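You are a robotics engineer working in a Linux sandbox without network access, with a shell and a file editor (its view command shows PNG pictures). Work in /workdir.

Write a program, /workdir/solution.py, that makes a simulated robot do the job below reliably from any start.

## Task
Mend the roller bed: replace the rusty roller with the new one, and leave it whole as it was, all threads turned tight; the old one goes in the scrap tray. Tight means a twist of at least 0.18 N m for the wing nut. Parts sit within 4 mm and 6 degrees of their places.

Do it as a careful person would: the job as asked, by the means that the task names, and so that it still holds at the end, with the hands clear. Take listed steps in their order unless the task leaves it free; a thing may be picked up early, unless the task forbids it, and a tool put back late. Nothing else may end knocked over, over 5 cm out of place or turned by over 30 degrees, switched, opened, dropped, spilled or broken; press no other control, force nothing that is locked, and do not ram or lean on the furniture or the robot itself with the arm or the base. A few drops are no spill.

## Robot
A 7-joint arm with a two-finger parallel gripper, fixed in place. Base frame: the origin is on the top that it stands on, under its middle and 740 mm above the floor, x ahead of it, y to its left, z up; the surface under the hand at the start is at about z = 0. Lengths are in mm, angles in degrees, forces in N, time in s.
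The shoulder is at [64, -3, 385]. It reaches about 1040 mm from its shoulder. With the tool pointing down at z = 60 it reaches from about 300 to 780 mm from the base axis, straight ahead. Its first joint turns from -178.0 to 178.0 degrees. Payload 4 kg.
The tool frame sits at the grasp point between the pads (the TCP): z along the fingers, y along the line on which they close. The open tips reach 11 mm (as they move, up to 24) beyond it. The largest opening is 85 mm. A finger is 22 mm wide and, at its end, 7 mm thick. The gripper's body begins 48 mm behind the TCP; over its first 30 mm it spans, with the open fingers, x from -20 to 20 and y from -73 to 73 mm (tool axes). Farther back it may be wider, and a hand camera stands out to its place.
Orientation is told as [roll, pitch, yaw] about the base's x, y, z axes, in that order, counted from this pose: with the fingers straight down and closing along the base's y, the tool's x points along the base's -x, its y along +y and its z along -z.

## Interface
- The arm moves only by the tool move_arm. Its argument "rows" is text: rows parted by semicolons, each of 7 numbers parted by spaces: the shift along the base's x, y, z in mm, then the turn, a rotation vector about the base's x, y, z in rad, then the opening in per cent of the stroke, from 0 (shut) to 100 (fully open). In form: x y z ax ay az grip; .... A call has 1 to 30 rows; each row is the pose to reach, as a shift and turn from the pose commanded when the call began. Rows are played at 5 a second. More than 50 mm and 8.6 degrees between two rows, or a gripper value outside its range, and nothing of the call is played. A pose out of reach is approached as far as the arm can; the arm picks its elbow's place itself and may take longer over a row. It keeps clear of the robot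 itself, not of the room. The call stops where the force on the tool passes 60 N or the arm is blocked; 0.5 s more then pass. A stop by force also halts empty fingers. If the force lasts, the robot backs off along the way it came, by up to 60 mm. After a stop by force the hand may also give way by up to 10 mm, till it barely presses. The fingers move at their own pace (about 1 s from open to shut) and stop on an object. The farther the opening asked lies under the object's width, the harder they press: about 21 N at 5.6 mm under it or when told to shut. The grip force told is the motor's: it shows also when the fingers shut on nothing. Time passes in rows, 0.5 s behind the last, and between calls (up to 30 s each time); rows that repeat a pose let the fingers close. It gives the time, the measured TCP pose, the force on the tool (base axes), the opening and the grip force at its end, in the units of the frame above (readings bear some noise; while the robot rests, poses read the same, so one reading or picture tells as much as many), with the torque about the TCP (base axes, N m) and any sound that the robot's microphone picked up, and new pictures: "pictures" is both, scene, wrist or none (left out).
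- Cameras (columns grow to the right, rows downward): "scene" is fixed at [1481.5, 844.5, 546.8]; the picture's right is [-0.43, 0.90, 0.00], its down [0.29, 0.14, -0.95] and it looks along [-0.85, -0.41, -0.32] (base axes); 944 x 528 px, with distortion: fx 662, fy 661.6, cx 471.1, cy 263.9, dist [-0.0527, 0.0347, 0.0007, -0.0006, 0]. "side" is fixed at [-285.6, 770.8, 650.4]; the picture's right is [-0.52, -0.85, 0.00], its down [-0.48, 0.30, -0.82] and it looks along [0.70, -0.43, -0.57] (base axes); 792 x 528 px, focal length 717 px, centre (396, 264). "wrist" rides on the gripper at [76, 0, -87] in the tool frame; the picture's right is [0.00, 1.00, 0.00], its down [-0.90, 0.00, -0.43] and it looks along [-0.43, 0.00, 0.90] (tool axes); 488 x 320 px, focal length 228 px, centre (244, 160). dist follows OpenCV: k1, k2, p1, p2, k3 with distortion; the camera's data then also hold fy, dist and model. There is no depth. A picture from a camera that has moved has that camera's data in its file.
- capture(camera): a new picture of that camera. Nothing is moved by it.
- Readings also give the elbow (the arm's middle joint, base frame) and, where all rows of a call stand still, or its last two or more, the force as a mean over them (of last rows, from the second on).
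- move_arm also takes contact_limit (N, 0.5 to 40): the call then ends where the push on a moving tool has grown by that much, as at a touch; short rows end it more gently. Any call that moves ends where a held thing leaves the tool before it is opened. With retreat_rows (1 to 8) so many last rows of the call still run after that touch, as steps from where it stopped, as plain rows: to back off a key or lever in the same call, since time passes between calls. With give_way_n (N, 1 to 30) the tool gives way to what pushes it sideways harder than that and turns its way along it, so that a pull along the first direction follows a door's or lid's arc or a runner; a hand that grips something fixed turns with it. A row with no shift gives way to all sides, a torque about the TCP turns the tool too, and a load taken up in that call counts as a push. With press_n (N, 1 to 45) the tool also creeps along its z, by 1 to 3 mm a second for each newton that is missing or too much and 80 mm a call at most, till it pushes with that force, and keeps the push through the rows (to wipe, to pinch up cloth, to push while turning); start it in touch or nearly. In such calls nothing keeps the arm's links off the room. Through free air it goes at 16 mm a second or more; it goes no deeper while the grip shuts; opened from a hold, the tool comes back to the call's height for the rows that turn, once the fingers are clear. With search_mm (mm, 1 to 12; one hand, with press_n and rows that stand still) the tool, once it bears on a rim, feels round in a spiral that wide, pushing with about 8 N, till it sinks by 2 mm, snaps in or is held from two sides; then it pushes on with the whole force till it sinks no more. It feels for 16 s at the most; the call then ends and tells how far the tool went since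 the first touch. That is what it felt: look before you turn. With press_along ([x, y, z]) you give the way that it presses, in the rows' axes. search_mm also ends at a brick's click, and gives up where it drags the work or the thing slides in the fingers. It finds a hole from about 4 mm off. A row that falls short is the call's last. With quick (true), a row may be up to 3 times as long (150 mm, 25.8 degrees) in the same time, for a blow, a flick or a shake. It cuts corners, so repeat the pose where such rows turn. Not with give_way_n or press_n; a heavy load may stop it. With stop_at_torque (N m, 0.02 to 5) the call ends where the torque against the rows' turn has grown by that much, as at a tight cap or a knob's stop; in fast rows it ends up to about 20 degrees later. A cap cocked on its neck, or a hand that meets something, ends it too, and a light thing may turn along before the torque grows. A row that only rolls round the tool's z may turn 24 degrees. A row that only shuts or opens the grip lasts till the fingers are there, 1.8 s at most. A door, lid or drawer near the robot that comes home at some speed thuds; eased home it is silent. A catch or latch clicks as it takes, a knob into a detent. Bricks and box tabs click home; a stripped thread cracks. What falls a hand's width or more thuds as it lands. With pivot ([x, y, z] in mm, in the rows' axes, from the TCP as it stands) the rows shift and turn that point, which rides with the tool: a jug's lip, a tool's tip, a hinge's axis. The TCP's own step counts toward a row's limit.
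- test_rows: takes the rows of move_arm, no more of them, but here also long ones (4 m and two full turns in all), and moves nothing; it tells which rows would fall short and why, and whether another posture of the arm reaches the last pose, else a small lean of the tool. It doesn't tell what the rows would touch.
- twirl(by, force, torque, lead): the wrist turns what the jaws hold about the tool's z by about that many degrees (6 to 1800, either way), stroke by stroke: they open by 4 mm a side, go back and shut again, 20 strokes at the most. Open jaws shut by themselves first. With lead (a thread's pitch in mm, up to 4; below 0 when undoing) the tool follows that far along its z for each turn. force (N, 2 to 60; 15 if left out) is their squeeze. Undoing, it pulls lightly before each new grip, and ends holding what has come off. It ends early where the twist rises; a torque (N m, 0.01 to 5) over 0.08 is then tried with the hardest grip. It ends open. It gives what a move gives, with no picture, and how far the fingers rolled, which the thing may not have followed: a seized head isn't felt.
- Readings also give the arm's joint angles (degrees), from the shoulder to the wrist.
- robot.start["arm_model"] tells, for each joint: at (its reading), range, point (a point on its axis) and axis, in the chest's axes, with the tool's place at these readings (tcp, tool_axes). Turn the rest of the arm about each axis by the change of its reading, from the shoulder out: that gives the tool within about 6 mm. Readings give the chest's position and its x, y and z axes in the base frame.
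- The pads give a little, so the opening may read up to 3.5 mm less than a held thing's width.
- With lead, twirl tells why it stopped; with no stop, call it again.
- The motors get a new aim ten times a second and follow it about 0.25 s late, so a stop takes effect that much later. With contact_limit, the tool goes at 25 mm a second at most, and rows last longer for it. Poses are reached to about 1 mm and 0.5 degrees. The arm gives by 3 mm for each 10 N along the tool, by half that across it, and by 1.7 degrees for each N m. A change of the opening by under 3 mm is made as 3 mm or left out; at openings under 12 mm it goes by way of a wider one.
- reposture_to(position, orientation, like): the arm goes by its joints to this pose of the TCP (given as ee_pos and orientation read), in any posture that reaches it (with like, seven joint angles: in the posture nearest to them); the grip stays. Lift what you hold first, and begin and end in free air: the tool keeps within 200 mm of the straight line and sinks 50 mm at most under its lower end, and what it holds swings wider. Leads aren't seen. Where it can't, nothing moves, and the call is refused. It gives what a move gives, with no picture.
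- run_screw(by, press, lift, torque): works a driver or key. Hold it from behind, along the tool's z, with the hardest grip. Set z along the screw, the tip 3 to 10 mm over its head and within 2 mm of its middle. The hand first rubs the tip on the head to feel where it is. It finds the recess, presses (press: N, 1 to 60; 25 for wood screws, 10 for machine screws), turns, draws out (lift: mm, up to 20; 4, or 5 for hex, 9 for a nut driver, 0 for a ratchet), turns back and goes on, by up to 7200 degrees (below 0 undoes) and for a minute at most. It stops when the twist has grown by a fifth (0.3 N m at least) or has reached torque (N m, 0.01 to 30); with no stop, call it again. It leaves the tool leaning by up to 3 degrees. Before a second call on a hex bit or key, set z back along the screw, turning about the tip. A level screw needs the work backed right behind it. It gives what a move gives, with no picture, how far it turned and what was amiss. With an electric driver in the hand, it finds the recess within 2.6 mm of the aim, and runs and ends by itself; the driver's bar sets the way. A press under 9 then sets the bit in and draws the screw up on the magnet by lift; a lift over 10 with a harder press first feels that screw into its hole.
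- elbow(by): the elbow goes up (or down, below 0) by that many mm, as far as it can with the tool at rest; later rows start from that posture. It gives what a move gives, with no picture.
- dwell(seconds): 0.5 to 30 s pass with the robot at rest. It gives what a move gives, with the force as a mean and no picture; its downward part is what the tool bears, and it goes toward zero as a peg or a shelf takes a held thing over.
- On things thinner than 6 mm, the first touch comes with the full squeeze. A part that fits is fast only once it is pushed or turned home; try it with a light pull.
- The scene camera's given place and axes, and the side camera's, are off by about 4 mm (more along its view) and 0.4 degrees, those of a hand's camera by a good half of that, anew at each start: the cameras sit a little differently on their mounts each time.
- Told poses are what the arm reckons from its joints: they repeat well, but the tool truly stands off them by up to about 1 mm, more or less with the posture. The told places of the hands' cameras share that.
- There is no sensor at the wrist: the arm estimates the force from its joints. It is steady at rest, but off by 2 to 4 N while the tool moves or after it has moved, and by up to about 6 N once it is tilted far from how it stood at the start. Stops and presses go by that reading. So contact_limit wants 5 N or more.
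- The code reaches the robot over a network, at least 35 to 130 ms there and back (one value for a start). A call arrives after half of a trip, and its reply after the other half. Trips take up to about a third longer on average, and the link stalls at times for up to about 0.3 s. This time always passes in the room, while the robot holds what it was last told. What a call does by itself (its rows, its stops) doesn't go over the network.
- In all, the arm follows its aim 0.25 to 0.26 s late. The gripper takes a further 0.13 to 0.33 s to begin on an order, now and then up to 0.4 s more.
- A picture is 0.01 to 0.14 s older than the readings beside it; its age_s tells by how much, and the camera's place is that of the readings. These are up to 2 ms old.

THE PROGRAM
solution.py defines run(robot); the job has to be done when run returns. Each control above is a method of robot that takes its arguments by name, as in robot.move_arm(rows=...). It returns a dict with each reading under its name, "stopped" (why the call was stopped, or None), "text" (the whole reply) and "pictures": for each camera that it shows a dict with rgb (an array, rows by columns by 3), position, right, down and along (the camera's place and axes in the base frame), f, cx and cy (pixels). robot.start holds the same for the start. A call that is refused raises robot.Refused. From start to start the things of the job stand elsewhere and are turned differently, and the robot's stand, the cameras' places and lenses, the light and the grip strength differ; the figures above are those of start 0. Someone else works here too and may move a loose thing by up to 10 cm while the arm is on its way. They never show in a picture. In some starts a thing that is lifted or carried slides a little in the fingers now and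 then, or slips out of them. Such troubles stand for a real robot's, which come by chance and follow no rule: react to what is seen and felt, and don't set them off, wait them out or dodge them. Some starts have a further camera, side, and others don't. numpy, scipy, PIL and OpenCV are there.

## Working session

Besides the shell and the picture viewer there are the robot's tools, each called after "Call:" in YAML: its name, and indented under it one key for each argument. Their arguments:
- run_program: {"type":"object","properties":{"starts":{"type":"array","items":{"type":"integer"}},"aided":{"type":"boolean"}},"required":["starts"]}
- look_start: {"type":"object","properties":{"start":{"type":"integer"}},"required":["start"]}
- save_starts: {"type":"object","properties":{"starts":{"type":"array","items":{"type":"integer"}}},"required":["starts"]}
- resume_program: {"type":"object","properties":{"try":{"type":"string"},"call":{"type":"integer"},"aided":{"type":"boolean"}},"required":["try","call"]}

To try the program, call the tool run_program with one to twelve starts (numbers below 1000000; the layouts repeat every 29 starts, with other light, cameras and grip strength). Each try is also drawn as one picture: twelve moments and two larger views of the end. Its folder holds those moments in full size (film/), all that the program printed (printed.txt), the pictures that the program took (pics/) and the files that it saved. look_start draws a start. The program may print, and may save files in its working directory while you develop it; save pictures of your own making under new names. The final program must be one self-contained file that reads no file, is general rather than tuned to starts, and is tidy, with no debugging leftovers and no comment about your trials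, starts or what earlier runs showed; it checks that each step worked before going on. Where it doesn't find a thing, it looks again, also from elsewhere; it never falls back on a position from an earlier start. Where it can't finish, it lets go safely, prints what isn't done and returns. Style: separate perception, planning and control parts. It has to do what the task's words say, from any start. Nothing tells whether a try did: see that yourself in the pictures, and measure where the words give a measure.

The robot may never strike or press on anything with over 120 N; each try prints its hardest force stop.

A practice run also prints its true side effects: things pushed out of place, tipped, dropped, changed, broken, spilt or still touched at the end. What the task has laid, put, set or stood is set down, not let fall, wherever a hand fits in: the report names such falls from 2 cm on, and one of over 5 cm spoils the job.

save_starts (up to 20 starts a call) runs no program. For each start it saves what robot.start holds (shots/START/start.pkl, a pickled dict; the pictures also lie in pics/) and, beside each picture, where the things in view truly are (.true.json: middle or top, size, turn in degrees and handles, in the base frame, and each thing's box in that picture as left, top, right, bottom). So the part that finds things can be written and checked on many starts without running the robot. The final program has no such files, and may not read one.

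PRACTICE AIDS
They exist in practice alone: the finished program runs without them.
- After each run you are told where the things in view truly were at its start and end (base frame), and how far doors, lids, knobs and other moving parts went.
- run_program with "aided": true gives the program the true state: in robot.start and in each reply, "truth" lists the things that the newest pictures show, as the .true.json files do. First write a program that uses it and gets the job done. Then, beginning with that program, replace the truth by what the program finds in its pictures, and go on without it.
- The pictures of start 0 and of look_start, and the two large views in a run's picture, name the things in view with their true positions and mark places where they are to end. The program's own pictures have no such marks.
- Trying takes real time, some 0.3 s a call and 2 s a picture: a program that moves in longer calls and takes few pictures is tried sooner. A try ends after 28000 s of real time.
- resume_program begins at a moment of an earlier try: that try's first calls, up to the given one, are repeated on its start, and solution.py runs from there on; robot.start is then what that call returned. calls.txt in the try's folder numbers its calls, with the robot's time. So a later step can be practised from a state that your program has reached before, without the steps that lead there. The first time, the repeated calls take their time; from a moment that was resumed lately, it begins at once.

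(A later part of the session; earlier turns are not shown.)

```bash
cd /workdir; cat src/00_head.py; sed -n 120,306p src/05_shapes.py
```

```text
"""Mend the roller bed: swap the rusty roller for the new one and rebuild the bed.

Perception finds the things in the pictures, planning chooses grips, parking places
and paths, control moves the arm, and the job strings the steps together.
Lengths are in mm, angles in degrees, and everything is in the robot's base frame
unless it is said to be in a thing's own frame.
"""
import contextlib
import copy
import functools
import heapq
import itertools
from dataclasses import dataclass

import cv2
import numpy as np
from scipy import ndimage
from scipy.spatial.transform import Rotation


class Trouble(Exception):
    """A step cannot be done."""


class Setback(Trouble):
    """A step went wrong, but may be tried again."""


class Blocked(Setback):
    """The hand does not get where it should."""


class Lost(Setback):
    """A thing is not where it should be, on the bench or in the hand."""

    def __init__(self, thing):
        super().__init__(f"the {thing.kind.name} is not where it should be")
        thing.lost = True


# ======================================================================================
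# Geometry
# ======================================================================================

def turn(axis, degrees):
    """Rotation matrix about the axis 'x', 'y' or 'z'."""
    return Rotation.from_euler(axis, degrees, degrees=True).as_matrix()


def wrap(degrees, period=360.0):
    return (degrees + period / 2) % period - period / 2


def unit(vector):
    return vector / np.linalg.norm(vector, axis=-1, keepdims=True)


def grid(xs, ys, zs):
    """All combinations of the given coordinates, as rows."""
    return np.stack(np.meshgrid(xs, ys, zs, indexing="ij"), -1).reshape(-1, 3).astype(float)


def disc(centre, radius, step):
    """Grid points on the bench around a centre."""
    offsets = np.arange(-radius, radius + 1, step)
    points = grid(offsets, offsets, [0])
    return points[np.linalg.norm(points, axis=1) <= radius] + (centre[0], centre[1], 0)


def with_yaws(centres, yaws):
    """Level poses, as rows of x, y and yaw."""
    return np.column_stack([np.repeat(centres[:, :2], len(yaws), 0), np.tile(yaws, len(centres))])


def placed(poses, points):
    """Points of a thing's frame for each of many level poses."""
    c, s = np.cos(np.radians(poses[:, 2:])), np.sin(np.radians(poses[:, 2:]))
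    x, y, z = points.T
    return np.stack([poses[:, :1] + c * x - s * y, poses[:, 1:2] + s * x + c * y, z + 0 * c], -1)


class Pose:
    """A frame: its origin p and its axes, the columns of R."""

    def __init__(self, p=(0, 0, 0), R=None):
        self.p = np.array(p, float)
        self.R = np.eye(3) if R is None else np.array(R, float)

    @staticmethod
    def flat(x, y, yaw, z=0.0):
        return Pose((x, y, z), turn("z", yaw))

    @property
    def yaw(self):
        return float(np.degrees(np.arctan2(self.R[1, 0], self.R[0, 0])))

    @property
    def tilt(self):
        return float(np.degrees(np.arccos(np.clip(self.R[2, 2], -1, 1))))

    def __call__(self, points):
        return np.asarray(points, float) @ self.R.T + self.p

    def __matmul__(self, other):
        return Pose(self(other.p), self.R @ other.R)

    def inverse(self):
        return Pose(-self.R.T @ self.p, self.R.T)

    def local(self, points):
        return (np.asarray(points, float) - self.p) @ self.R

    def shifted(self, shift):
        return Pose(self.p + shift, self.R)

    def raised(self, height):
        return self.shifted((0, 0, height))

    def at_height(self, z):
        return self.raised(z - self.p[2])

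    def backed(self, distance):
        """This frame moved back along its own z."""
        return self.shifted(-distance * self.R[:, 2])

    def turned(self, axis, degrees):
        """This frame turned about one of its own axes."""
        return Pose(self.p, self.R @ turn(axis, degrees))

    def swung(self, point, spin):
        """This frame turned about a point by a rotation matrix."""
        return Pose(point + spin @ (self.p - point), spin @ self.R)

    def nudged(self, change):
        """This frame moved in its own axes by three shifts and three turns."""
        return self @ Pose(change[:3], Rotation.from_rotvec(np.radians(change[3:])).as_matrix())

    def toward(self, other, share):
        spin = Rotation.from_matrix(self.R.T @ other.R).as_rotvec()
        return Pose(self.p + share * (other.p - self.p), self.R @ Rotation.from_rotvec(share * spin).as_matrix())

    def distance(self, other):
        return float(np.linalg.norm(other.p - self.p))

    def angle(self, other):
        return float(np.degrees(Rotation.from_matrix(other.R @ self.R.T).magnitude()))

    def near(self, other, distance, angle):
        return self.distance(other) < distance and self.angle(other) < angle


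class Box:
    """A box between two corners of a frame."""

    def __init__(self, low, high, frame=Pose()):
        self.low, self.high, self.frame = np.minimum(low, high) * 1.0, np.maximum(low, high) * 1.0, frame

    @staticmethod
    def standing(length, width, top, x=0.0, y=0.0, foot=0.0):
        return Box((x - length / 2, y - width / 2, foot), (x + length / 2, y + width / 2, top))

    def points(self, count=2):
        """A lattice through the box; by default its corners."""
        return self.frame(grid(*np.linspace(self.low, self.high, count).T))


def moved(boxes, pose):
    return [Box(box.low, box.high, pose @ box.frame) for box in boxes]


class Solids:
    """Boxes, stacked for quick tests."""

    def __init__(self, boxes):
        self.centres = np.array([box.frame((box.low + box.high) / 2) for box in boxes])
        self.axes = np.array([box.frame.R for box in boxes])
        self.halves = np.array([(box.high - box.low) / 2 for box in boxes])

    def hold(self, points):
        """Which of the points lie within these boxes."""
        local = np.einsum("pfi,fia->pfa", points[:, None] - self.centres, self.axes)
        return (np.abs(local) < self.halves).all(-1).any(-1)

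    def gap(self, pose, fixed):
        """The least gap between these boxes, riding on a pose, and fixed ones; below 0 if they meet."""
        axes = pose.R @ self.axes
        apart = fixed.centres - pose(self.centres)[:, None]
        cosines = np.abs(axes.transpose(0, 2, 1)[:, None] @ fixed.axes)
        own = np.abs(apart @ axes) - self.halves[:, None] - np.einsum("mfab,fb->mfa", cosines, fixed.halves)
        other = (np.abs(np.einsum("mfi,fib->mfb", apart, fixed.axes)) - fixed.halves
                 - np.einsum("mfab,ma->mfb", cosines, self.halves))
        return float(np.maximum(own.max(-1), other.max(-1)).min())
    for y in (-RAIL_Y, RAIL_Y):
        seat = Pose((0, y, RAIL_TOP))
        outline += [edges.only(np.abs(edges.points[:, 0]) > 35).moved(seat) for edges in guide_outline(seat.local(eye))]
    return outline


def roller_outline(tone, eye):
    """The two sides of a roller and the near halves of its end rims."""
    def rays(angles):
        return np.column_stack([0 * angles, np.sin(angles), np.cos(angles)])

    toward, graze = np.arctan2(eye[1], eye[2]), np.arccos(min(1.0, ROLLER_RADIUS / np.hypot(eye[1], eye[2])))
    sides = np.repeat(rays(toward + np.array([-graze, graze])), 24, 0)
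    along = np.tile(grid(np.linspace(-1, 1, 24) * (ROLLER_BODY / 2 - 4), [0], [0]), (2, 1))
    arc = rays(toward + np.linspace(-0.7, 0.7, 12) * graze)
    return ([Edges(tone, along + ROLLER_RADIUS * sides, (1, 0, 0), sides)]
            + [Edges(tone, ROLLER_RADIUS * arc + (end * ROLLER_BODY / 2, 0, 0), np.cross((1, 0, 0), arc), (end, 0, 0))
               for end in (-1, 1)])


def nut_outline(eye):
    """The ring on top of the hub and the tips of the wings."""
    ring = circle("steel", (0, 0, HUB_TOP), HUB_RADIUS, count=24)
    tips = grid([-17, -16, -15, -14, 14, 15, 16, 17], [-WING_HALF, WING_HALF], [NUT_SIZE[2]])
    return [ring.only(np.abs(ring.points[:, 1]) > 2.5), circle("steel", (0, 0, HUB_TOP), BORE_RADIUS, hollow=True),
            Edges("steel", tips, (1, 0, 0), np.sign(tips) * (0, 1, 0))]


def upturned_nut_outline(eye):
    """The ring of the foot and the lower rims of the wings."""
    ring = circle("steel", (0, 0, 0), FOOT_RADIUS, count=24)
    rims = grid([-16, -14.5, -13, -11.5, 11.5, 13, 14.5, 16], [-WING_HALF, WING_HALF], [0])
    rims[:, 2] = np.interp(np.abs(rims[:, 0]), *np.transpose(NUT_PROFILE[2:4]))
    return [ring.only(np.abs(ring.points[:, 1]) > 2.5), circle("steel", (0, 0, 0), BORE_RADIUS, hollow=True),
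            Edges("steel", rims, (1, 0, 0), np.sign(rims) * (0, 1, 0))]


def side_outline(tone, profile, y, step):
    """The border of a part's side face, which lies at this y: its steep stretches, its upper and its lower ones."""
    rows = []
    for (x0, z0), (x1, z1) in zip(profile, profile[1:]):
        length = np.hypot(x1 - x0, z1 - z0)
        count, dx, dz = int(np.ceil(length / min(step, length / 4 + 1))), (x1 - x0) / length, (z1 - z0) / length
        rows += [[(end * (x0 + dx * s), y, z0 + dz * s), (end * dx, 0, dz), (end * dz, 0, -dx)]
                 for s in (np.arange(count) + 0.5) * length / count for end in (-1, 1)]
    edges = Edges(tone, *np.transpose(rows, (1, 0, 2)))
    steep = np.abs(edges.outs[:, 0]) > 0.7
    return [edges.only(steep)] + [edges.only(~steep & (way * edges.outs[:, 2] > 0)) for way in (1, -1)]


def tray_outline(eye):
    return [edges.only(way * edges.outs.sum(1) > 0).facing_away(eye)
            for edges in rectangle("red", *TRAY_SIZE, corner=15) for way in (-1, 1)]


def rest_outline(eye):
    return rectangle("wood", *REST_SIZE)


def leaflet_outline(eye):
    """The foot and the lower sides of the sheet. Its frame lies at the middle of its foot, y to its back."""
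    slope = LEAFLET_SLOPE.R[:, 2]
    foot = Edges("white", grid(np.linspace(-0.48, 0.48, 40) * LEAFLET_WIDTH, [0], [2]), (1, 0, 0), (0, -1, 0))
    return [foot] + [Edges("white", np.outer(np.linspace(10, 200, 20), slope) + (side * LEAFLET_WIDTH / 2, 0, 0),
                           slope, (side, 0, 0)) for side in (-1, 1)]


@dataclass(frozen=True, eq=False)
class Kind:
    """What things of one sort share. A part that lies on its side is a sort of its own."""
    name: str
    boxes: list
    outline: object
    grain: float                # the step of a search for it
    width: float = 0.0          # between the pads
    grip: tuple = (0, 0, 0)     # the TCP's usual place in its frame
    shifts: tuple = (0,)        # how far from there it may be taken, along its x
    round: bool = False
    symmetric: bool = True      # the same when turned half round
    upright: object = None      # if it lies on its side: the Kind that it is when it stands,
    standing: Pose = None       # and the frame of that Kind in its own

    @property
    def lying_z(self):
        """The height of its frame over what it lies on."""
        return ROLLER_RADIUS if self.round else 0.0

    @property
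    def reach(self):
        """How far it spreads from its frame."""
        return max(np.linalg.norm(box.points()[:, :2], axis=1).max() for box in self.boxes)

    @property
    def core(self):
        """Points well inside its main body."""
        box = self.boxes[0]
        margin = np.minimum(6, (box.high - box.low) / 2)
        return Box(box.low + margin, box.high - margin, box.frame).points(15)

    @property
    def small(self):
        return self.reach < 40

    @property
    def upturned(self):
        return bool(self.upright) and self.standing.tilt > 150


def toppled_bar(kind, tone, profile, width, grip):
    """A bar that lies on its side. It is taken by the upper rims of its top and its underside."""
    _, thickness, height = kind.boxes[0].high - kind.boxes[0].low
    standing = Pose((0, height / 2, thickness / 2), turn("x", 90))
    border = [edges.moved(standing) for edges in side_outline(tone, profile, thickness / 2, 4)]
    arch = border[2].only(np.abs(border[2].points[:, 1]) < height / 2 - 1)

    def outline(eye):
        return [edges.facing_away(eye) for edges in border] + [arch]

    return Kind(kind.name, moved(kind.boxes, standing), outline, kind.grain, width, grip, (0, 15, -15, 30),
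                symmetric=not len(arch.points), upright=kind, standing=standing)


def upturned_bridge():
    """The bridge with its feet up. It is taken by its plate."""
    (foot_x, foot_height), sides = BRIDGE_PROFILE[1], rectangle("yellow", *BRIDGE_SIZE)[0]
    plate = sides.only(np.abs(sides.points[:, 0]) < foot_x - 4).moved(Pose((0, 0, -foot_height)))
    feet = sides.only(np.abs(sides.points[:, 0]) > foot_x + 2)

    def outline(eye):
        return [edges.facing_away(eye) for edges in (plate, feet)] + bridge_outline(eye)[1:]

    return Kind(BRIDGE.name, BRIDGE.boxes, outline, BRIDGE.grain, BRIDGE.width, (0, 0, 26), (0, 15, -15, 30),
                upright=BRIDGE, standing=Pose((0, 0, BRIDGE_SIZE[2]), turn("x", 179.9)))


def toppled_nut(roll, tilt):
    """A nut that rests on its hub and one wing, or on both wings. It is taken by the wing tips, over its frame."""
    axes = turn("z", 90) @ turn("y", roll) @ turn("x", tilt)
    hull = np.concatenate([circle("steel", (0, 0, z), 8).points for z in (0, HUB_TOP)]
                          + [grid([-x, x], [-WING_HALF, WING_HALF], [z]) for x, z in NUT_PROFILE]) @ axes.T
    standing = Pose((-WING_TIP_Z * axes[0, 2], 0, -hull[:, 2].min()), axes)
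    border = side_outline("steel", NUT_PROFILE, WING_HALF, 1.5)
    wings = [edges.only(np.abs(edges.points[:, 0]) > FOOT_RADIUS) for edges in border]
    foot_line = border[2].only(border[2].points[:, 2] == 0)

    def outline(eye):
        groups = upturned_nut_outline(eye)
        if tilt < 150:
            groups = wings + (groups[:2] if unit(standing.local(eye))[2] < -0.3 else [foot_line])
        return [edges.moved(standing) for edges in groups]

    return Kind(NUT.name, [Box(hull.min(0) + standing.p, hull.max(0) + standing.p)], outline,
                NUT.grain, 39.4, (0, 0, 23), symmetric=False, upright=NUT, standing=standing)


NUT = Kind("wing nut", [Box.standing(*NUT_SIZE)], nut_outline, 2.2, 16.7, (0, 0, 26))
GUIDE = Kind("side guide", [Box.standing(*GUIDE_SIZE)], guide_outline, 7, 24, (0, 0, 30), (0, 25, -25, 50))
BRIDGE = Kind("bridge", [Box.standing(*BRIDGE_SIZE)], bridge_outline, 9, 32, (16, 0, 32), (0, 20, -32, -52))
NEW_ROLLER, RUSTY_ROLLER = (
    Kind(name, ROLLER_BOXES, functools.partial(roller_outline, tone), 11, 38, (4, 0, 10), (0, 12, 24, 36, 48), True)
    for name, tone in (("new roller", "steel"), ("rusty roller", "rust")))
TRAY = Kind("scrap tray", TRAY_BOXES, tray_outline, 20)
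REST = Kind("roller rest", REST_BOXES, rest_outline, 8)
LEAFLET = Kind("leaflet", LEAFLET_BOXES, leaflet_outline, 20, symmetric=False)
TOPPLED = {NUT: [toppled_nut(-17, 90), toppled_nut(17, 90), toppled_nut(0, 118), toppled_nut(0, 179)],
           GUIDE: [toppled_bar(GUIDE, "white", GUIDE_PROFILE, 28, (0, 0, 41))],
           BRIDGE: [toppled_bar(BRIDGE, "yellow", BRIDGE_PROFILE, 12, (0, -9, 44)), upturned_bridge()]}


@dataclass(eq=False)
class Thing:
    """One thing of the job: where it is, where it belongs on the bed and where it is to wait."""
    kind: Kind
    pose: Pose
    seat: Pose = None
    parking: Pose = None
    lost: bool = False
    missed_at: Pose = None      # the pose in which a close look has failed to show it
    tried: tuple = ()           # the tool's poses in which the fingers have failed to take it

    @property
    def boxes(self):
        return moved(self.kind.boxes, self.pose)

    @property
    def seated(self):
        return self.pose is self.seat
```

```bash
cd /workdir; cat src/10_view.py src/11_fit.py src/12_find.py
```

```text
# ======================================================================================
# Perception: pictures
# ======================================================================================

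def ramp(value, low, high):
    return np.clip((value - low) / (high - low), 0.0, 1.0)


def band(value, low, high, soft):
    return ramp(value, low - soft, low) * ramp(value, high + soft, high)


def read(image, pixels):
    """Values of an image at pixels; those of its border outside it."""
    flat = pixels.reshape(-1, 2).astype(np.float32)
    padded = np.pad(flat, ((0, 1024 - len(flat) % 1024), (0, 0))).reshape(-1, 1024, 2)
    values = cv2.remap(image, padded, None, cv2.INTER_LINEAR, borderMode=cv2.BORDER_REPLICATE)
    return values.reshape((-1,) + image.shape[2:])[:len(flat)].reshape(pixels.shape[:-1] + image.shape[2:])


class View:
    """A picture with its camera. `mount` corrects the told place of the camera.

    `cover` holds for each pixel the height up to which known things hide what lies that way.
    """

    TONES = {"white": [(0.1, 0.3, 0.6)], "yellow": [(0.5, 0.5, -1.0)], "steel": [(-0.6, 0.3, 1.0)],
             "rust": [(2.5, -1.5, -1.0), (0.0, 10.0, -10.0)], "wood": [(1.5, -0.6, -0.9)], "red": [(1.0, -0.7, -0.3)]}
    OPEN, HIDDEN = -50.0, 5000.0

    def __init__(self, picture, mount=np.zeros(6)):
        self.rgb = np.asarray(picture["rgb"], np.float32) / 255
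        axes = np.column_stack([picture[k] for k in ("right", "down", "along")])
        self.told = Pose(picture["position"], Rotation.from_matrix(axes).as_matrix())
        self.set_mount(mount)
        self.focal = np.array([picture["f"], picture.get("fy", picture["f"])])
        self.centre = np.array([picture["cx"], picture["cy"]]) - 0.5
        self.dist = np.array(picture["dist"], float)[:5] if "dist" in picture else None
        inside = np.full(np.subtract(self.rgb.shape[:2], 2), self.OPEN, np.float32)
        self.cover = np.pad(inside, 1, constant_values=self.HIDDEN)
        self._tones, self._colours = {}, {}

    def set_mount(self, mount):
        self.mount, self.camera = mount, self.told.nudged(mount)

    def behind(self, boxes, wholly=False):
        """This view with boxes in the way, which hide what is not higher than they are, or else all."""
        view = copy.copy(self)
        view.cover = self.cover.copy()
        for points in sorted((box.points(5) for box in boxes), key=lambda points: points[:, 2].max()):
            top = self.HIDDEN if wholly else points[:, 2].max() + 3
            points = points[self.camera.local(points)[:, 2] > 10]
            if len(points):
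                cv2.fillConvexPoly(view.cover, cv2.convexHull(np.round(self.project(points)).astype(np.int32)), top)
        view.cover = np.maximum(view.cover, self.cover)
        return view

    def project(self, points):
        """Pixels of points; those behind the camera land far outside the picture."""
        q = self.camera.local(points)
        depth = np.where(q[..., 2] > 1, q[..., 2], np.nan)
        x, y = q[..., 0] / depth, q[..., 1] / depth
        if self.dist is not None:
            k1, k2, p1, p2, k3 = self.dist
            r2 = x * x + y * y
            gain = 1 + r2 * (k1 + r2 * (k2 + r2 * k3))
            x, y = (x * gain + 2 * p1 * x * y + p2 * (r2 + 2 * x * x),
                    y * gain + p1 * (r2 + 2 * y * y) + 2 * p2 * x * y)
        pixels = np.stack([x, y], -1) * self.focal + self.centre
        return np.clip(np.nan_to_num(pixels, nan=-1e4), -1e4, 1e4)

    def on_plane(self, pixels, z):
        """Where the rays of pixels meet a level plane."""
        xy = (np.asarray(pixels, float).reshape(-1, 2) - self.centre) / self.focal
        if self.dist is not None:
            xy = cv2.undistortPoints(xy[:, None], np.eye(3), self.dist)[:, 0]
        rays = np.column_stack([xy, np.ones(len(xy))]) @ self.camera.R.T
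        return self.camera.p + rays * (z - self.camera.p[2]) / np.minimum(rays[:, 2:], -1e-3)

    def sample(self, image, points):
        return read(image, self.project(points))

    def sees(self, points):
        return self.sample(self.cover, points) < points[..., 2]

    def tone(self, name):
        """A grey picture in which things of one kind stand out bright: the least of some mixes of its colours."""
        if name not in self._tones:
            self._tones[name] = np.min([self.rgb @ np.float32(weights) for weights in self.TONES[name]], 0)
        return self._tones[name]

    def colour(self, name):
        """How well each pixel has a named colour, from 0 to 1."""
        if not self._colours:
            hue, sat, val = cv2.split(cv2.cvtColor(cv2.GaussianBlur(self.rgb, (0, 0), 0.7), cv2.COLOR_RGB2HSV))
            hue = wrap(hue)
            self._colours.update(yellow=band(hue, 36, 58, 6) * ramp(sat, 0.3, 0.45) * ramp(val, 0.2, 0.35),
                                 rust=band(hue, 8, 28, 5) * ramp(sat, 0.45, 0.58) * ramp(val, 0.1, 0.18),
                                 white=ramp(sat, 0.25, 0.15) * ramp(val, 0.45, 0.65))
        return self._colours[name].astype(np.float32)


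def colour_share(views, name, points):
    """For sets of points (last but one axis), the mean of a colour in the view that shows most of it."""
    return np.max([(view.sample(view.colour(name), points) * view.sees(points)).mean(-1) for view in views], 0)


def blobs(mask, least):
    """Pixel lists (column, row) of the connected patches of a mask, largest first."""
    count, labels, stats, _ = cv2.connectedComponentsWithStats(mask.astype(np.uint8))
    order = sorted(range(1, count), key=lambda i: -stats[i, cv2.CC_STAT_AREA])
    return [np.argwhere(labels == i)[:, ::-1] for i in order if stats[i, cv2.CC_STAT_AREA] >= least]


# ======================================================================================
# Perception: finding a shape and fitting its edges
# ======================================================================================

def climb(score, start, steps, rounds):
    """Improve a level pose (x, y, yaw) by ever finer searches around it."""
    best, steps = np.array(start, float), np.array(steps, float)
    around = grid(*[np.arange(-2, 3)] * 3)
    for _ in range(rounds):
        poses = best + around * steps
        values = score(poses) - 1e-6 * np.abs(around).sum(1)
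        best, steps = poses[np.argmax(values)], steps / 2
    return best, float(values.max())


def spot(views, kind, centres, rest, count):
    """The poses near the given centres at which a thing's outline best fits the pictures.

    `rest` is the thing's pose over a level frame on the bench.
    """
    groups = [edges.moved(rest) for edges in kind.outline(np.array([0.0, 0.0, 1e5]))]
    points, outs = (np.concatenate(parts) for parts in zip(*[(edges.points, edges.outs) for edges in groups]))

    def score(poses, step, most):
        some = np.unique(np.linspace(0, len(points) - 1, most).astype(int))
        inner, outer = (placed(poses, points[some] + way * step * outs[some]) for way in (-1, 1))
        total = 0.0
        for view in views:
            image, pixels = view.tone(groups[0].tone), view.project(inner)
            fall = read(image, pixels) - view.sample(image, outer)
            total += ((ramp(fall, 0.02, 0.15) - 0.35) * (read(view.cover, pixels) < inner[..., 2])).mean(1)
        return total

    grain = kind.grain
    steps = np.array([grain, grain, np.degrees(grain / kind.reach)])
    poses = with_yaws(centres, np.arange(0, 180 if kind.symmetric else 360, 1.5 * steps[2]))
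    scores = np.concatenate([score(poses[i:i + 4000], grain, 32) for i in range(0, len(poses), 4000)])
    found = []
    while len(found) < count and scores.max() > 0:
        start = poses[np.argmax(scores)]
        scores[np.linalg.norm(poses[:, :2] - start[:2], axis=1) < 3 * grain] = 0
        start, _ = climb(lambda p: score(p, 0.6 * grain, 120), start, steps / 2, 2)
        found.append(climb(lambda p: score(p, 0.3 * grain, 120), start, steps / 4, 2)[0])
    return [Pose.flat(*pose) @ rest for pose in found]


def match_edges(view, pose, edges, span):
    """For the edge points in sight: the points, where the picture's edge lies, its normal and its strength."""
    seen = edges.moved(pose)
    pixels = view.project(seen.points)
    run = view.project(seen.points + 0.5 * seen.runs) - pixels
    run /= np.linalg.norm(run, axis=1, keepdims=True) + 1e-9
    normal = run[:, ::-1] * (1, -1)
    normal *= np.sign(np.sum(normal * (view.project(seen.points + 0.5 * seen.outs) - pixels), 1))[:, None]
    keep = np.max([read(view.cover, pixels + k * normal) for k in (-2, 2)], 0) < seen.points[:, 2]
    pixels, run, normal = pixels[keep], run[keep], normal[keep]
    steps = np.arange(-span - 1, span + 1.1, 0.5)
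    lines = pixels[:, None] + steps[:, None] * normal[:, None]
    profile = np.mean([read(view.tone(edges.tone), lines + k * run[:, None]) for k in (-0.7, 0, 0.7)], 0)
    fall, steps = profile[:, :-2] - profile[:, 2:], steps[1:-1]
    peak = 1 + np.argmax((fall * np.exp(-0.5 * (steps / span) ** 2))[:, 1:-1], 1)
    before, top, after = (fall[np.arange(len(peak)), peak + k] for k in (-1, 0, 1))
    offset = steps[peak] + np.clip(0.25 * (after - before) / np.maximum(2 * top - before - after, 1e-6), -0.5, 0.5)
    return edges.points[keep], pixels + offset[:, None] * normal, normal, ramp(top, 0.015, 0.08)


def fit_edges(views, outline, pose, slack, spans=(8, 4, 2), mount_slack=None, fewest=2):
    """Refine a pose, and on request the camera mount that the views share, by the thing's edges.

    `outline(eye)` gives the thing's Edges; the slacks are the expected errors along and about each axis.
    Returns the pose and how well the pictures bear it out, from 0 to 1; -1 with under `fewest` Edges in sight.
    """
    scale = np.r_[slack, np.zeros(6) if mount_slack is None else mount_slack]
    free, state, mount = np.flatnonzero(scale), np.zeros(12), views[0].mount

    def apply(values):
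        for view in views if mount_slack is not None else ():
            view.set_mount(mount + values[6:])
        return pose.nudged(values[:6])

    def misses(values):
        at = apply(values)
        return np.concatenate([np.sum((view.project(at(points)) - found) * normal, 1)
                               for view, (points, found, normal, _) in matches])

    for span in spans:
        at = apply(state)
        matches = [(view, match_edges(view, at, edges, span))
                   for view in views for edges in outline(at.local(view.camera.p)) if len(edges.points)]
        matches = [(view, match) for view, match in matches if len(match[0]) >= 5]
        if len(matches) < fewest:
            return at, -1.0
        strength = np.concatenate([match[3] for _, match in matches])
        for tolerance in (span / 2, span / 4, span / 4):
            miss = misses(state)
            slopes = np.column_stack([(misses(state + 0.01 * np.eye(12)[i]) - miss) / 0.01 for i in free])
            weighted = slopes.T * strength / (1 + (miss / tolerance) ** 2) ** 2
            prior = scale[free] ** -2.0
            state[free] -= np.linalg.solve(weighted @ slopes + np.diag(prior), weighted @ miss + prior * state[free])
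    borne_out = (np.abs(misses(state)) < 1.3) & (strength > 0.25)
    groups = np.split(borne_out, np.cumsum([len(match[0]) for _, match in matches])[:-1])
    return apply(state), float(np.mean([group.mean() for group in groups]))


# ======================================================================================
# Perception: the things of the job
# ======================================================================================

FAINT, SURE, CLEAR = 0.56, 0.68, 0.85     # qualities of a fit: worth a closer look, enough to go by, beyond doubt
MOUNT_SLACK = (2.5, 2.5, 2.5, 0.3, 0.3, 0.3)


def spot_bed(views):
    """Rough poses that the whole bed may have, the likeliest first, from its bridge and guides."""
    bridge = grid([-9, 9], np.linspace(-80, 80, 9), [BRIDGE_TOP - 4])
    beside = grid([-45, 45], np.linspace(-60, 60, 4), [BRIDGE_TOP + 12])
    along = np.r_[np.linspace(-142, -40, 5), np.linspace(40, 142, 5)]
    guides = grid(along, [-RAIL_Y, RAIL_Y], [GUIDE_TOP - 3])
    outside = np.r_[grid(along, [-RAIL_Y - 30, RAIL_Y + 30], [GUIDE_TOP]),
                    grid([-170, 170], [-RAIL_Y, RAIL_Y], [GUIDE_TOP])]

    def score(view, poses):
        def share(name, points):
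            return colour_share([view], name, placed(poses, points))
        return (share("yellow", bridge) + share("white", guides)
                - 0.3 * share("yellow", beside) - 0.5 * share("white", outside)) / 2

    found = []
    for view in views:
        for blob in blobs(view.colour("yellow") > 0.5, 60)[:4]:
            centre = view.on_plane(blob, BRIDGE_TOP - 5).mean(0)
            if 200 < np.hypot(*centre[:2]) < 1000:
                poses = with_yaws(disc(centre, 60, 12), np.arange(0, 180, 5))
                start = poses[np.argmax(score(view, poses))]
                found.append(climb(lambda p: score(view, p), start, (6, 6, 2.5), 4))
    found.sort(key=lambda f: -f[1])
    return [Pose.flat(*pose) for pose, quality in found if quality > 0.45]


def find_bed(view):
    """The bed's pose in one view from above, or None."""
    for rough in spot_bed([view]):
        pose, quality = fit_edges([view], bed_outline, rough, (10, 10, 3, 0, 0, 5), spans=(8, 6, 4, 2))
        if quality > 0.5:
            return pose.at_height(0)
    return None


def calibrate(views, bed):
    """The bed's exact pose and the hand camera's mount, from views of the bed from several sides."""
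    bed, quality = fit_edges(views, bed_outline, bed, (5, 5, 1, 0, 0, 2), mount_slack=MOUNT_SLACK)
    if quality < 0.55:
        raise Trouble("the bed does not look as it should")
    return bed, views[0].mount


def find_rusty_slot(views, bed):
    """Where along the bed the rusty roller lies."""
    tops = np.array([grid(x + np.array([-8, 0, 8]), np.linspace(-60, 60, 9), [SLOT_Z + 17]) for x in SLOTS_X])
    rust = colour_share(views, "rust", bed(tops))
    if rust.max() < 0.3:
        raise Trouble("no roller of the bed looks rusty")
    return SLOTS_X[int(np.argmax(rust))]


def find_wings(view, seat):
    """The way in which the wings of a nut on its stud point: their upper rims show as lines of steel."""
    yaws, contrast = np.arange(0.0, 180.0, 3.0), 0.0
    rims = grid(np.r_[np.linspace(-17, -10, 5), np.linspace(10, 17, 5)], [0], [seat.p[2]])
    rims[:, 2] += np.interp(np.abs(rims[:, 0]), (HUB_RADIUS, 13.8), (HUB_TOP, NUT_SIZE[2]))
    lines = [placed(with_yaws(seat.p[None], yaws), rims + (0, across, 0)) for across in (-3.5, 0, 3.5)]
    for image in (view.tone("steel"), -view.tone("yellow")):
        left, middle, right = (view.sample(image, points) for points in lines)
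        contrast += np.clip(middle - np.maximum(left, right), 0, 0.2).mean(1)
    return float(yaws[np.argmax(contrast)])


@dataclass
class Sighting:
    """How a thing may lie, and how well the pictures bear that out."""
    quality: float
    kind: Kind
    pose: Pose


def lying_slack(kind):
    """How far off a thing that lies somewhere may be from a first guess."""
    return (8, 8, 6, 0, 2, 5) if kind.round else (8, 8, 0.5, 0, 0, 8)


def sightings(views, kind, centre, radius, rest=Pose(), slack=None, count=4):
    """How a thing may lie within a radius of a point, the likeliest first."""
    guesses = spot(views[:3], kind, disc(centre, radius, 1.25 * kind.grain), rest.raised(kind.lying_z), count)
    fits = [fit_edges(views, kind.outline, guess, slack or lying_slack(kind), (10, 6, 4, 2) if slack else (6, 4, 2))
            for guess in guesses]
    return sorted((Sighting(quality, kind, pose) for pose, quality in fits), key=lambda seen: -seen.quality)


def search(views, kind, centre, radius, least=SURE):
    """The pose of a thing that stands on the bench within a radius of a point, or None."""
    return next((seen.pose for seen in sightings(views, kind, centre, radius) if seen.quality > least), None)


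def merit(views, seen, others, firm):
    """The quality of a sighting, less the shares of it that are hidden or would lie within other things.

    It is 0 for the wrong colour (steel has none of its own) and for a nut in mid-air.
    A thing that is seen clearly may have knocked aside all but the firm ones of the others.
    """
    groups = seen.kind.outline(np.array([0.0, 0.0, 1e5]))
    points = seen.pose(np.concatenate([edges.points - 3 * edges.outs for edges in groups]))
    if groups[0].tone in ("white", "yellow", "rust"):
        shares = np.concatenate([view.sample(view.colour(groups[0].tone), points)[view.sees(points)] for view in views])
        if shares.sum() < 0.2 * len(shares):
            return 0.0
    beneath = seen.pose(grid([-8, 0, 8], [-8, 0, 8], [-6, -12]))
    if seen.kind.small and seen.pose.p[2] > 10 and not others.hold(beneath).any():
        return 0.0
    hidden = 1 - max(view.sees(points).mean() for view in views)
    within = (firm if seen.quality > CLEAR else others).hold(seen.pose(seen.kind.core)).mean()
    return seen.quality - 0.3 * hidden - within if within < 0.12 else 0.0


def search_fallen(views, kind, centre, radius, others, firm):
    """The likeliest Sighting, or None, of a part that may stand or lie anyhow, on the bench or on `others`."""
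    if kind is NUT:
        rests, slack = [Pose((0, 0, z)) for z in (8, RAIL_TOP, GUIDE_TOP, BRIDGE_TOP)], (8, 8, 5, 0, 0, 8)
    else:
        rests = [Pose((0, 0, z)) for z in (0, 30, 60, GUIDE_TOP)]
        rests += [Pose((0, 0, z), turn("y", way * pitch))
                  for z, pitch in ((25, 11), (45, 22), (65, 11)) for way in (-1, 1)]
        slack = (10, 10, 15, 0 if kind.round else 6, 10, 8)
    best, most = None, 0.0
    for raised, guesses in enumerate([[()], [(rest, slack, 2) for rest in rests]]):
        for way, guess in itertools.product([kind] + TOPPLED.get(kind, []), guesses):
            for seen in sightings(views, way, centre, radius, *guess):
                value = merit(views, seen, others, firm) - 0.06 * raised - 0.06 * (way is not kind and kind is not NUT)
                if value > most:
                    best, most = seen, value
        if most > CLEAR:
            break
    if best and not kind.round and best.pose.p[2] < 4 and best.pose.tilt < 8:
        level_pose = Pose.flat(*best.pose.p[:2], best.pose.yaw)
        best.pose = fit_edges(views, best.kind.outline, level_pose, lying_slack(kind))[0]
    return best


def propped(kind, pose):
    """Whether a part lies aslant on other things. It may then be rolled further than its outline shows."""
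    return not kind.round and pose.tilt > 6


def recheck(views, kind, pose):
    """The exact pose of a thing that should lie about here, or None if it is seen not to."""
    seen, quality = fit_edges(views, kind.outline, pose, lying_slack(kind), fewest=1)
    if quality > 0.6:
        return seen
    return pose if quality < 0 or (quality > 0.25 and (kind.small or propped(kind, pose))) else None


def find_in_hand(view, tool, kind, hold):
    """The pose of a held thing in the tool's frame, where it may have slid from `hold`; None if unclear.

    A nut is too small to show its height or tilt, so only its place and turn are fitted.
    """
    if kind is NUT:
        slack, starts = (3, 0.5, 0, 0, 0, 10), [hold.turned("z", wrap(hold.yaw, 180) + yaw) for yaw in (0, -22, 22)]
    else:
        slack = (5, 0.5, 3, 0, 4, 0.7)
        slides = itertools.product((0, -8, 8, -16, 16, -25, 25, -35, 35), (0, -5, 5, -10, 10), (0, 6))
        starts = [Pose((along, 0, down), turn("y", tilt)) @ hold for tilt, along, down in slides]
    best, most = None, SURE
    for start in starts:
        pose, quality = fit_edges([view], kind.outline, tool @ start, slack)
        if quality > most:
            best, most = tool.inverse() @ pose, quality
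        if most > CLEAR:
            break
    return best


class Bench:
    """A map of the bench top around the bed: how far it reaches and where it was seen bare."""

    CELL, REACH = 4.0, 560.0

    def __init__(self, views, bed):
        self.corner = bed.p[:2] - self.REACH
        offsets = np.arange(0, 2 * self.REACH, self.CELL)
        points = grid(self.corner[0] + offsets, self.corner[1] + offsets, [0]).reshape(len(offsets), -1, 3)
        points = points.transpose(1, 0, 2)
        bare = np.zeros(points.shape[:2], bool)
        guides = bed(grid([-110, -80, -50, 50, 80, 110], [-RAIL_Y, RAIL_Y], [GUIDE_TOP]))
        for view in views:
            if view.sees(guides).sum() >= 3:
                white = np.median(view.sample(view.rgb, guides[view.sees(guides)]), 0)
                red, green, blue = np.moveaxis(view.sample(cv2.blur(view.rgb, (3, 3)), points) / white + 0.01, -1, 0)
                warmth = np.log(red / blue)
                brown = (warmth > 0.14) & (warmth < 0.65) & (red > green) & (red > 0.08) & (red < 0.7)
                bare |= view.sees(points) & brown
        self.bare = ndimage.binary_closing(ndimage.binary_opening(bare, iterations=2), iterations=2)
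        patches = blobs(self.bare, 300)
        if not patches:
            raise Trouble("no free bench is in sight")
        self.top = np.zeros(bare.shape, np.uint8)
        cv2.fillConvexPoly(self.top, cv2.convexHull(np.concatenate(patches).astype(np.int32)), 1)
        self.edge = self.distance_map(self.top)

    def cells(self, points):
        return (points[..., :2] - self.corner) / self.CELL

    def at(self, values, points):
        """What a map holds under points."""
        return read(values.astype(np.float32), self.cells(points))

    def distance_map(self, inside):
        """For each cell, how far it lies within a region."""
        return (ndimage.distance_transform_edt(np.pad(inside, 1))[1:-1, 1:-1] - 0.5) * self.CELL

    def room_map(self, boxes):
        """For each cell, how far it lies from the boxes, seen from above."""
        free = np.ones(self.top.shape, np.uint8)
        for box in boxes:
            cv2.fillConvexPoly(free, cv2.convexHull(np.round(self.cells(box.points())).astype(np.int32)), 0)
        return self.distance_map(free)
```

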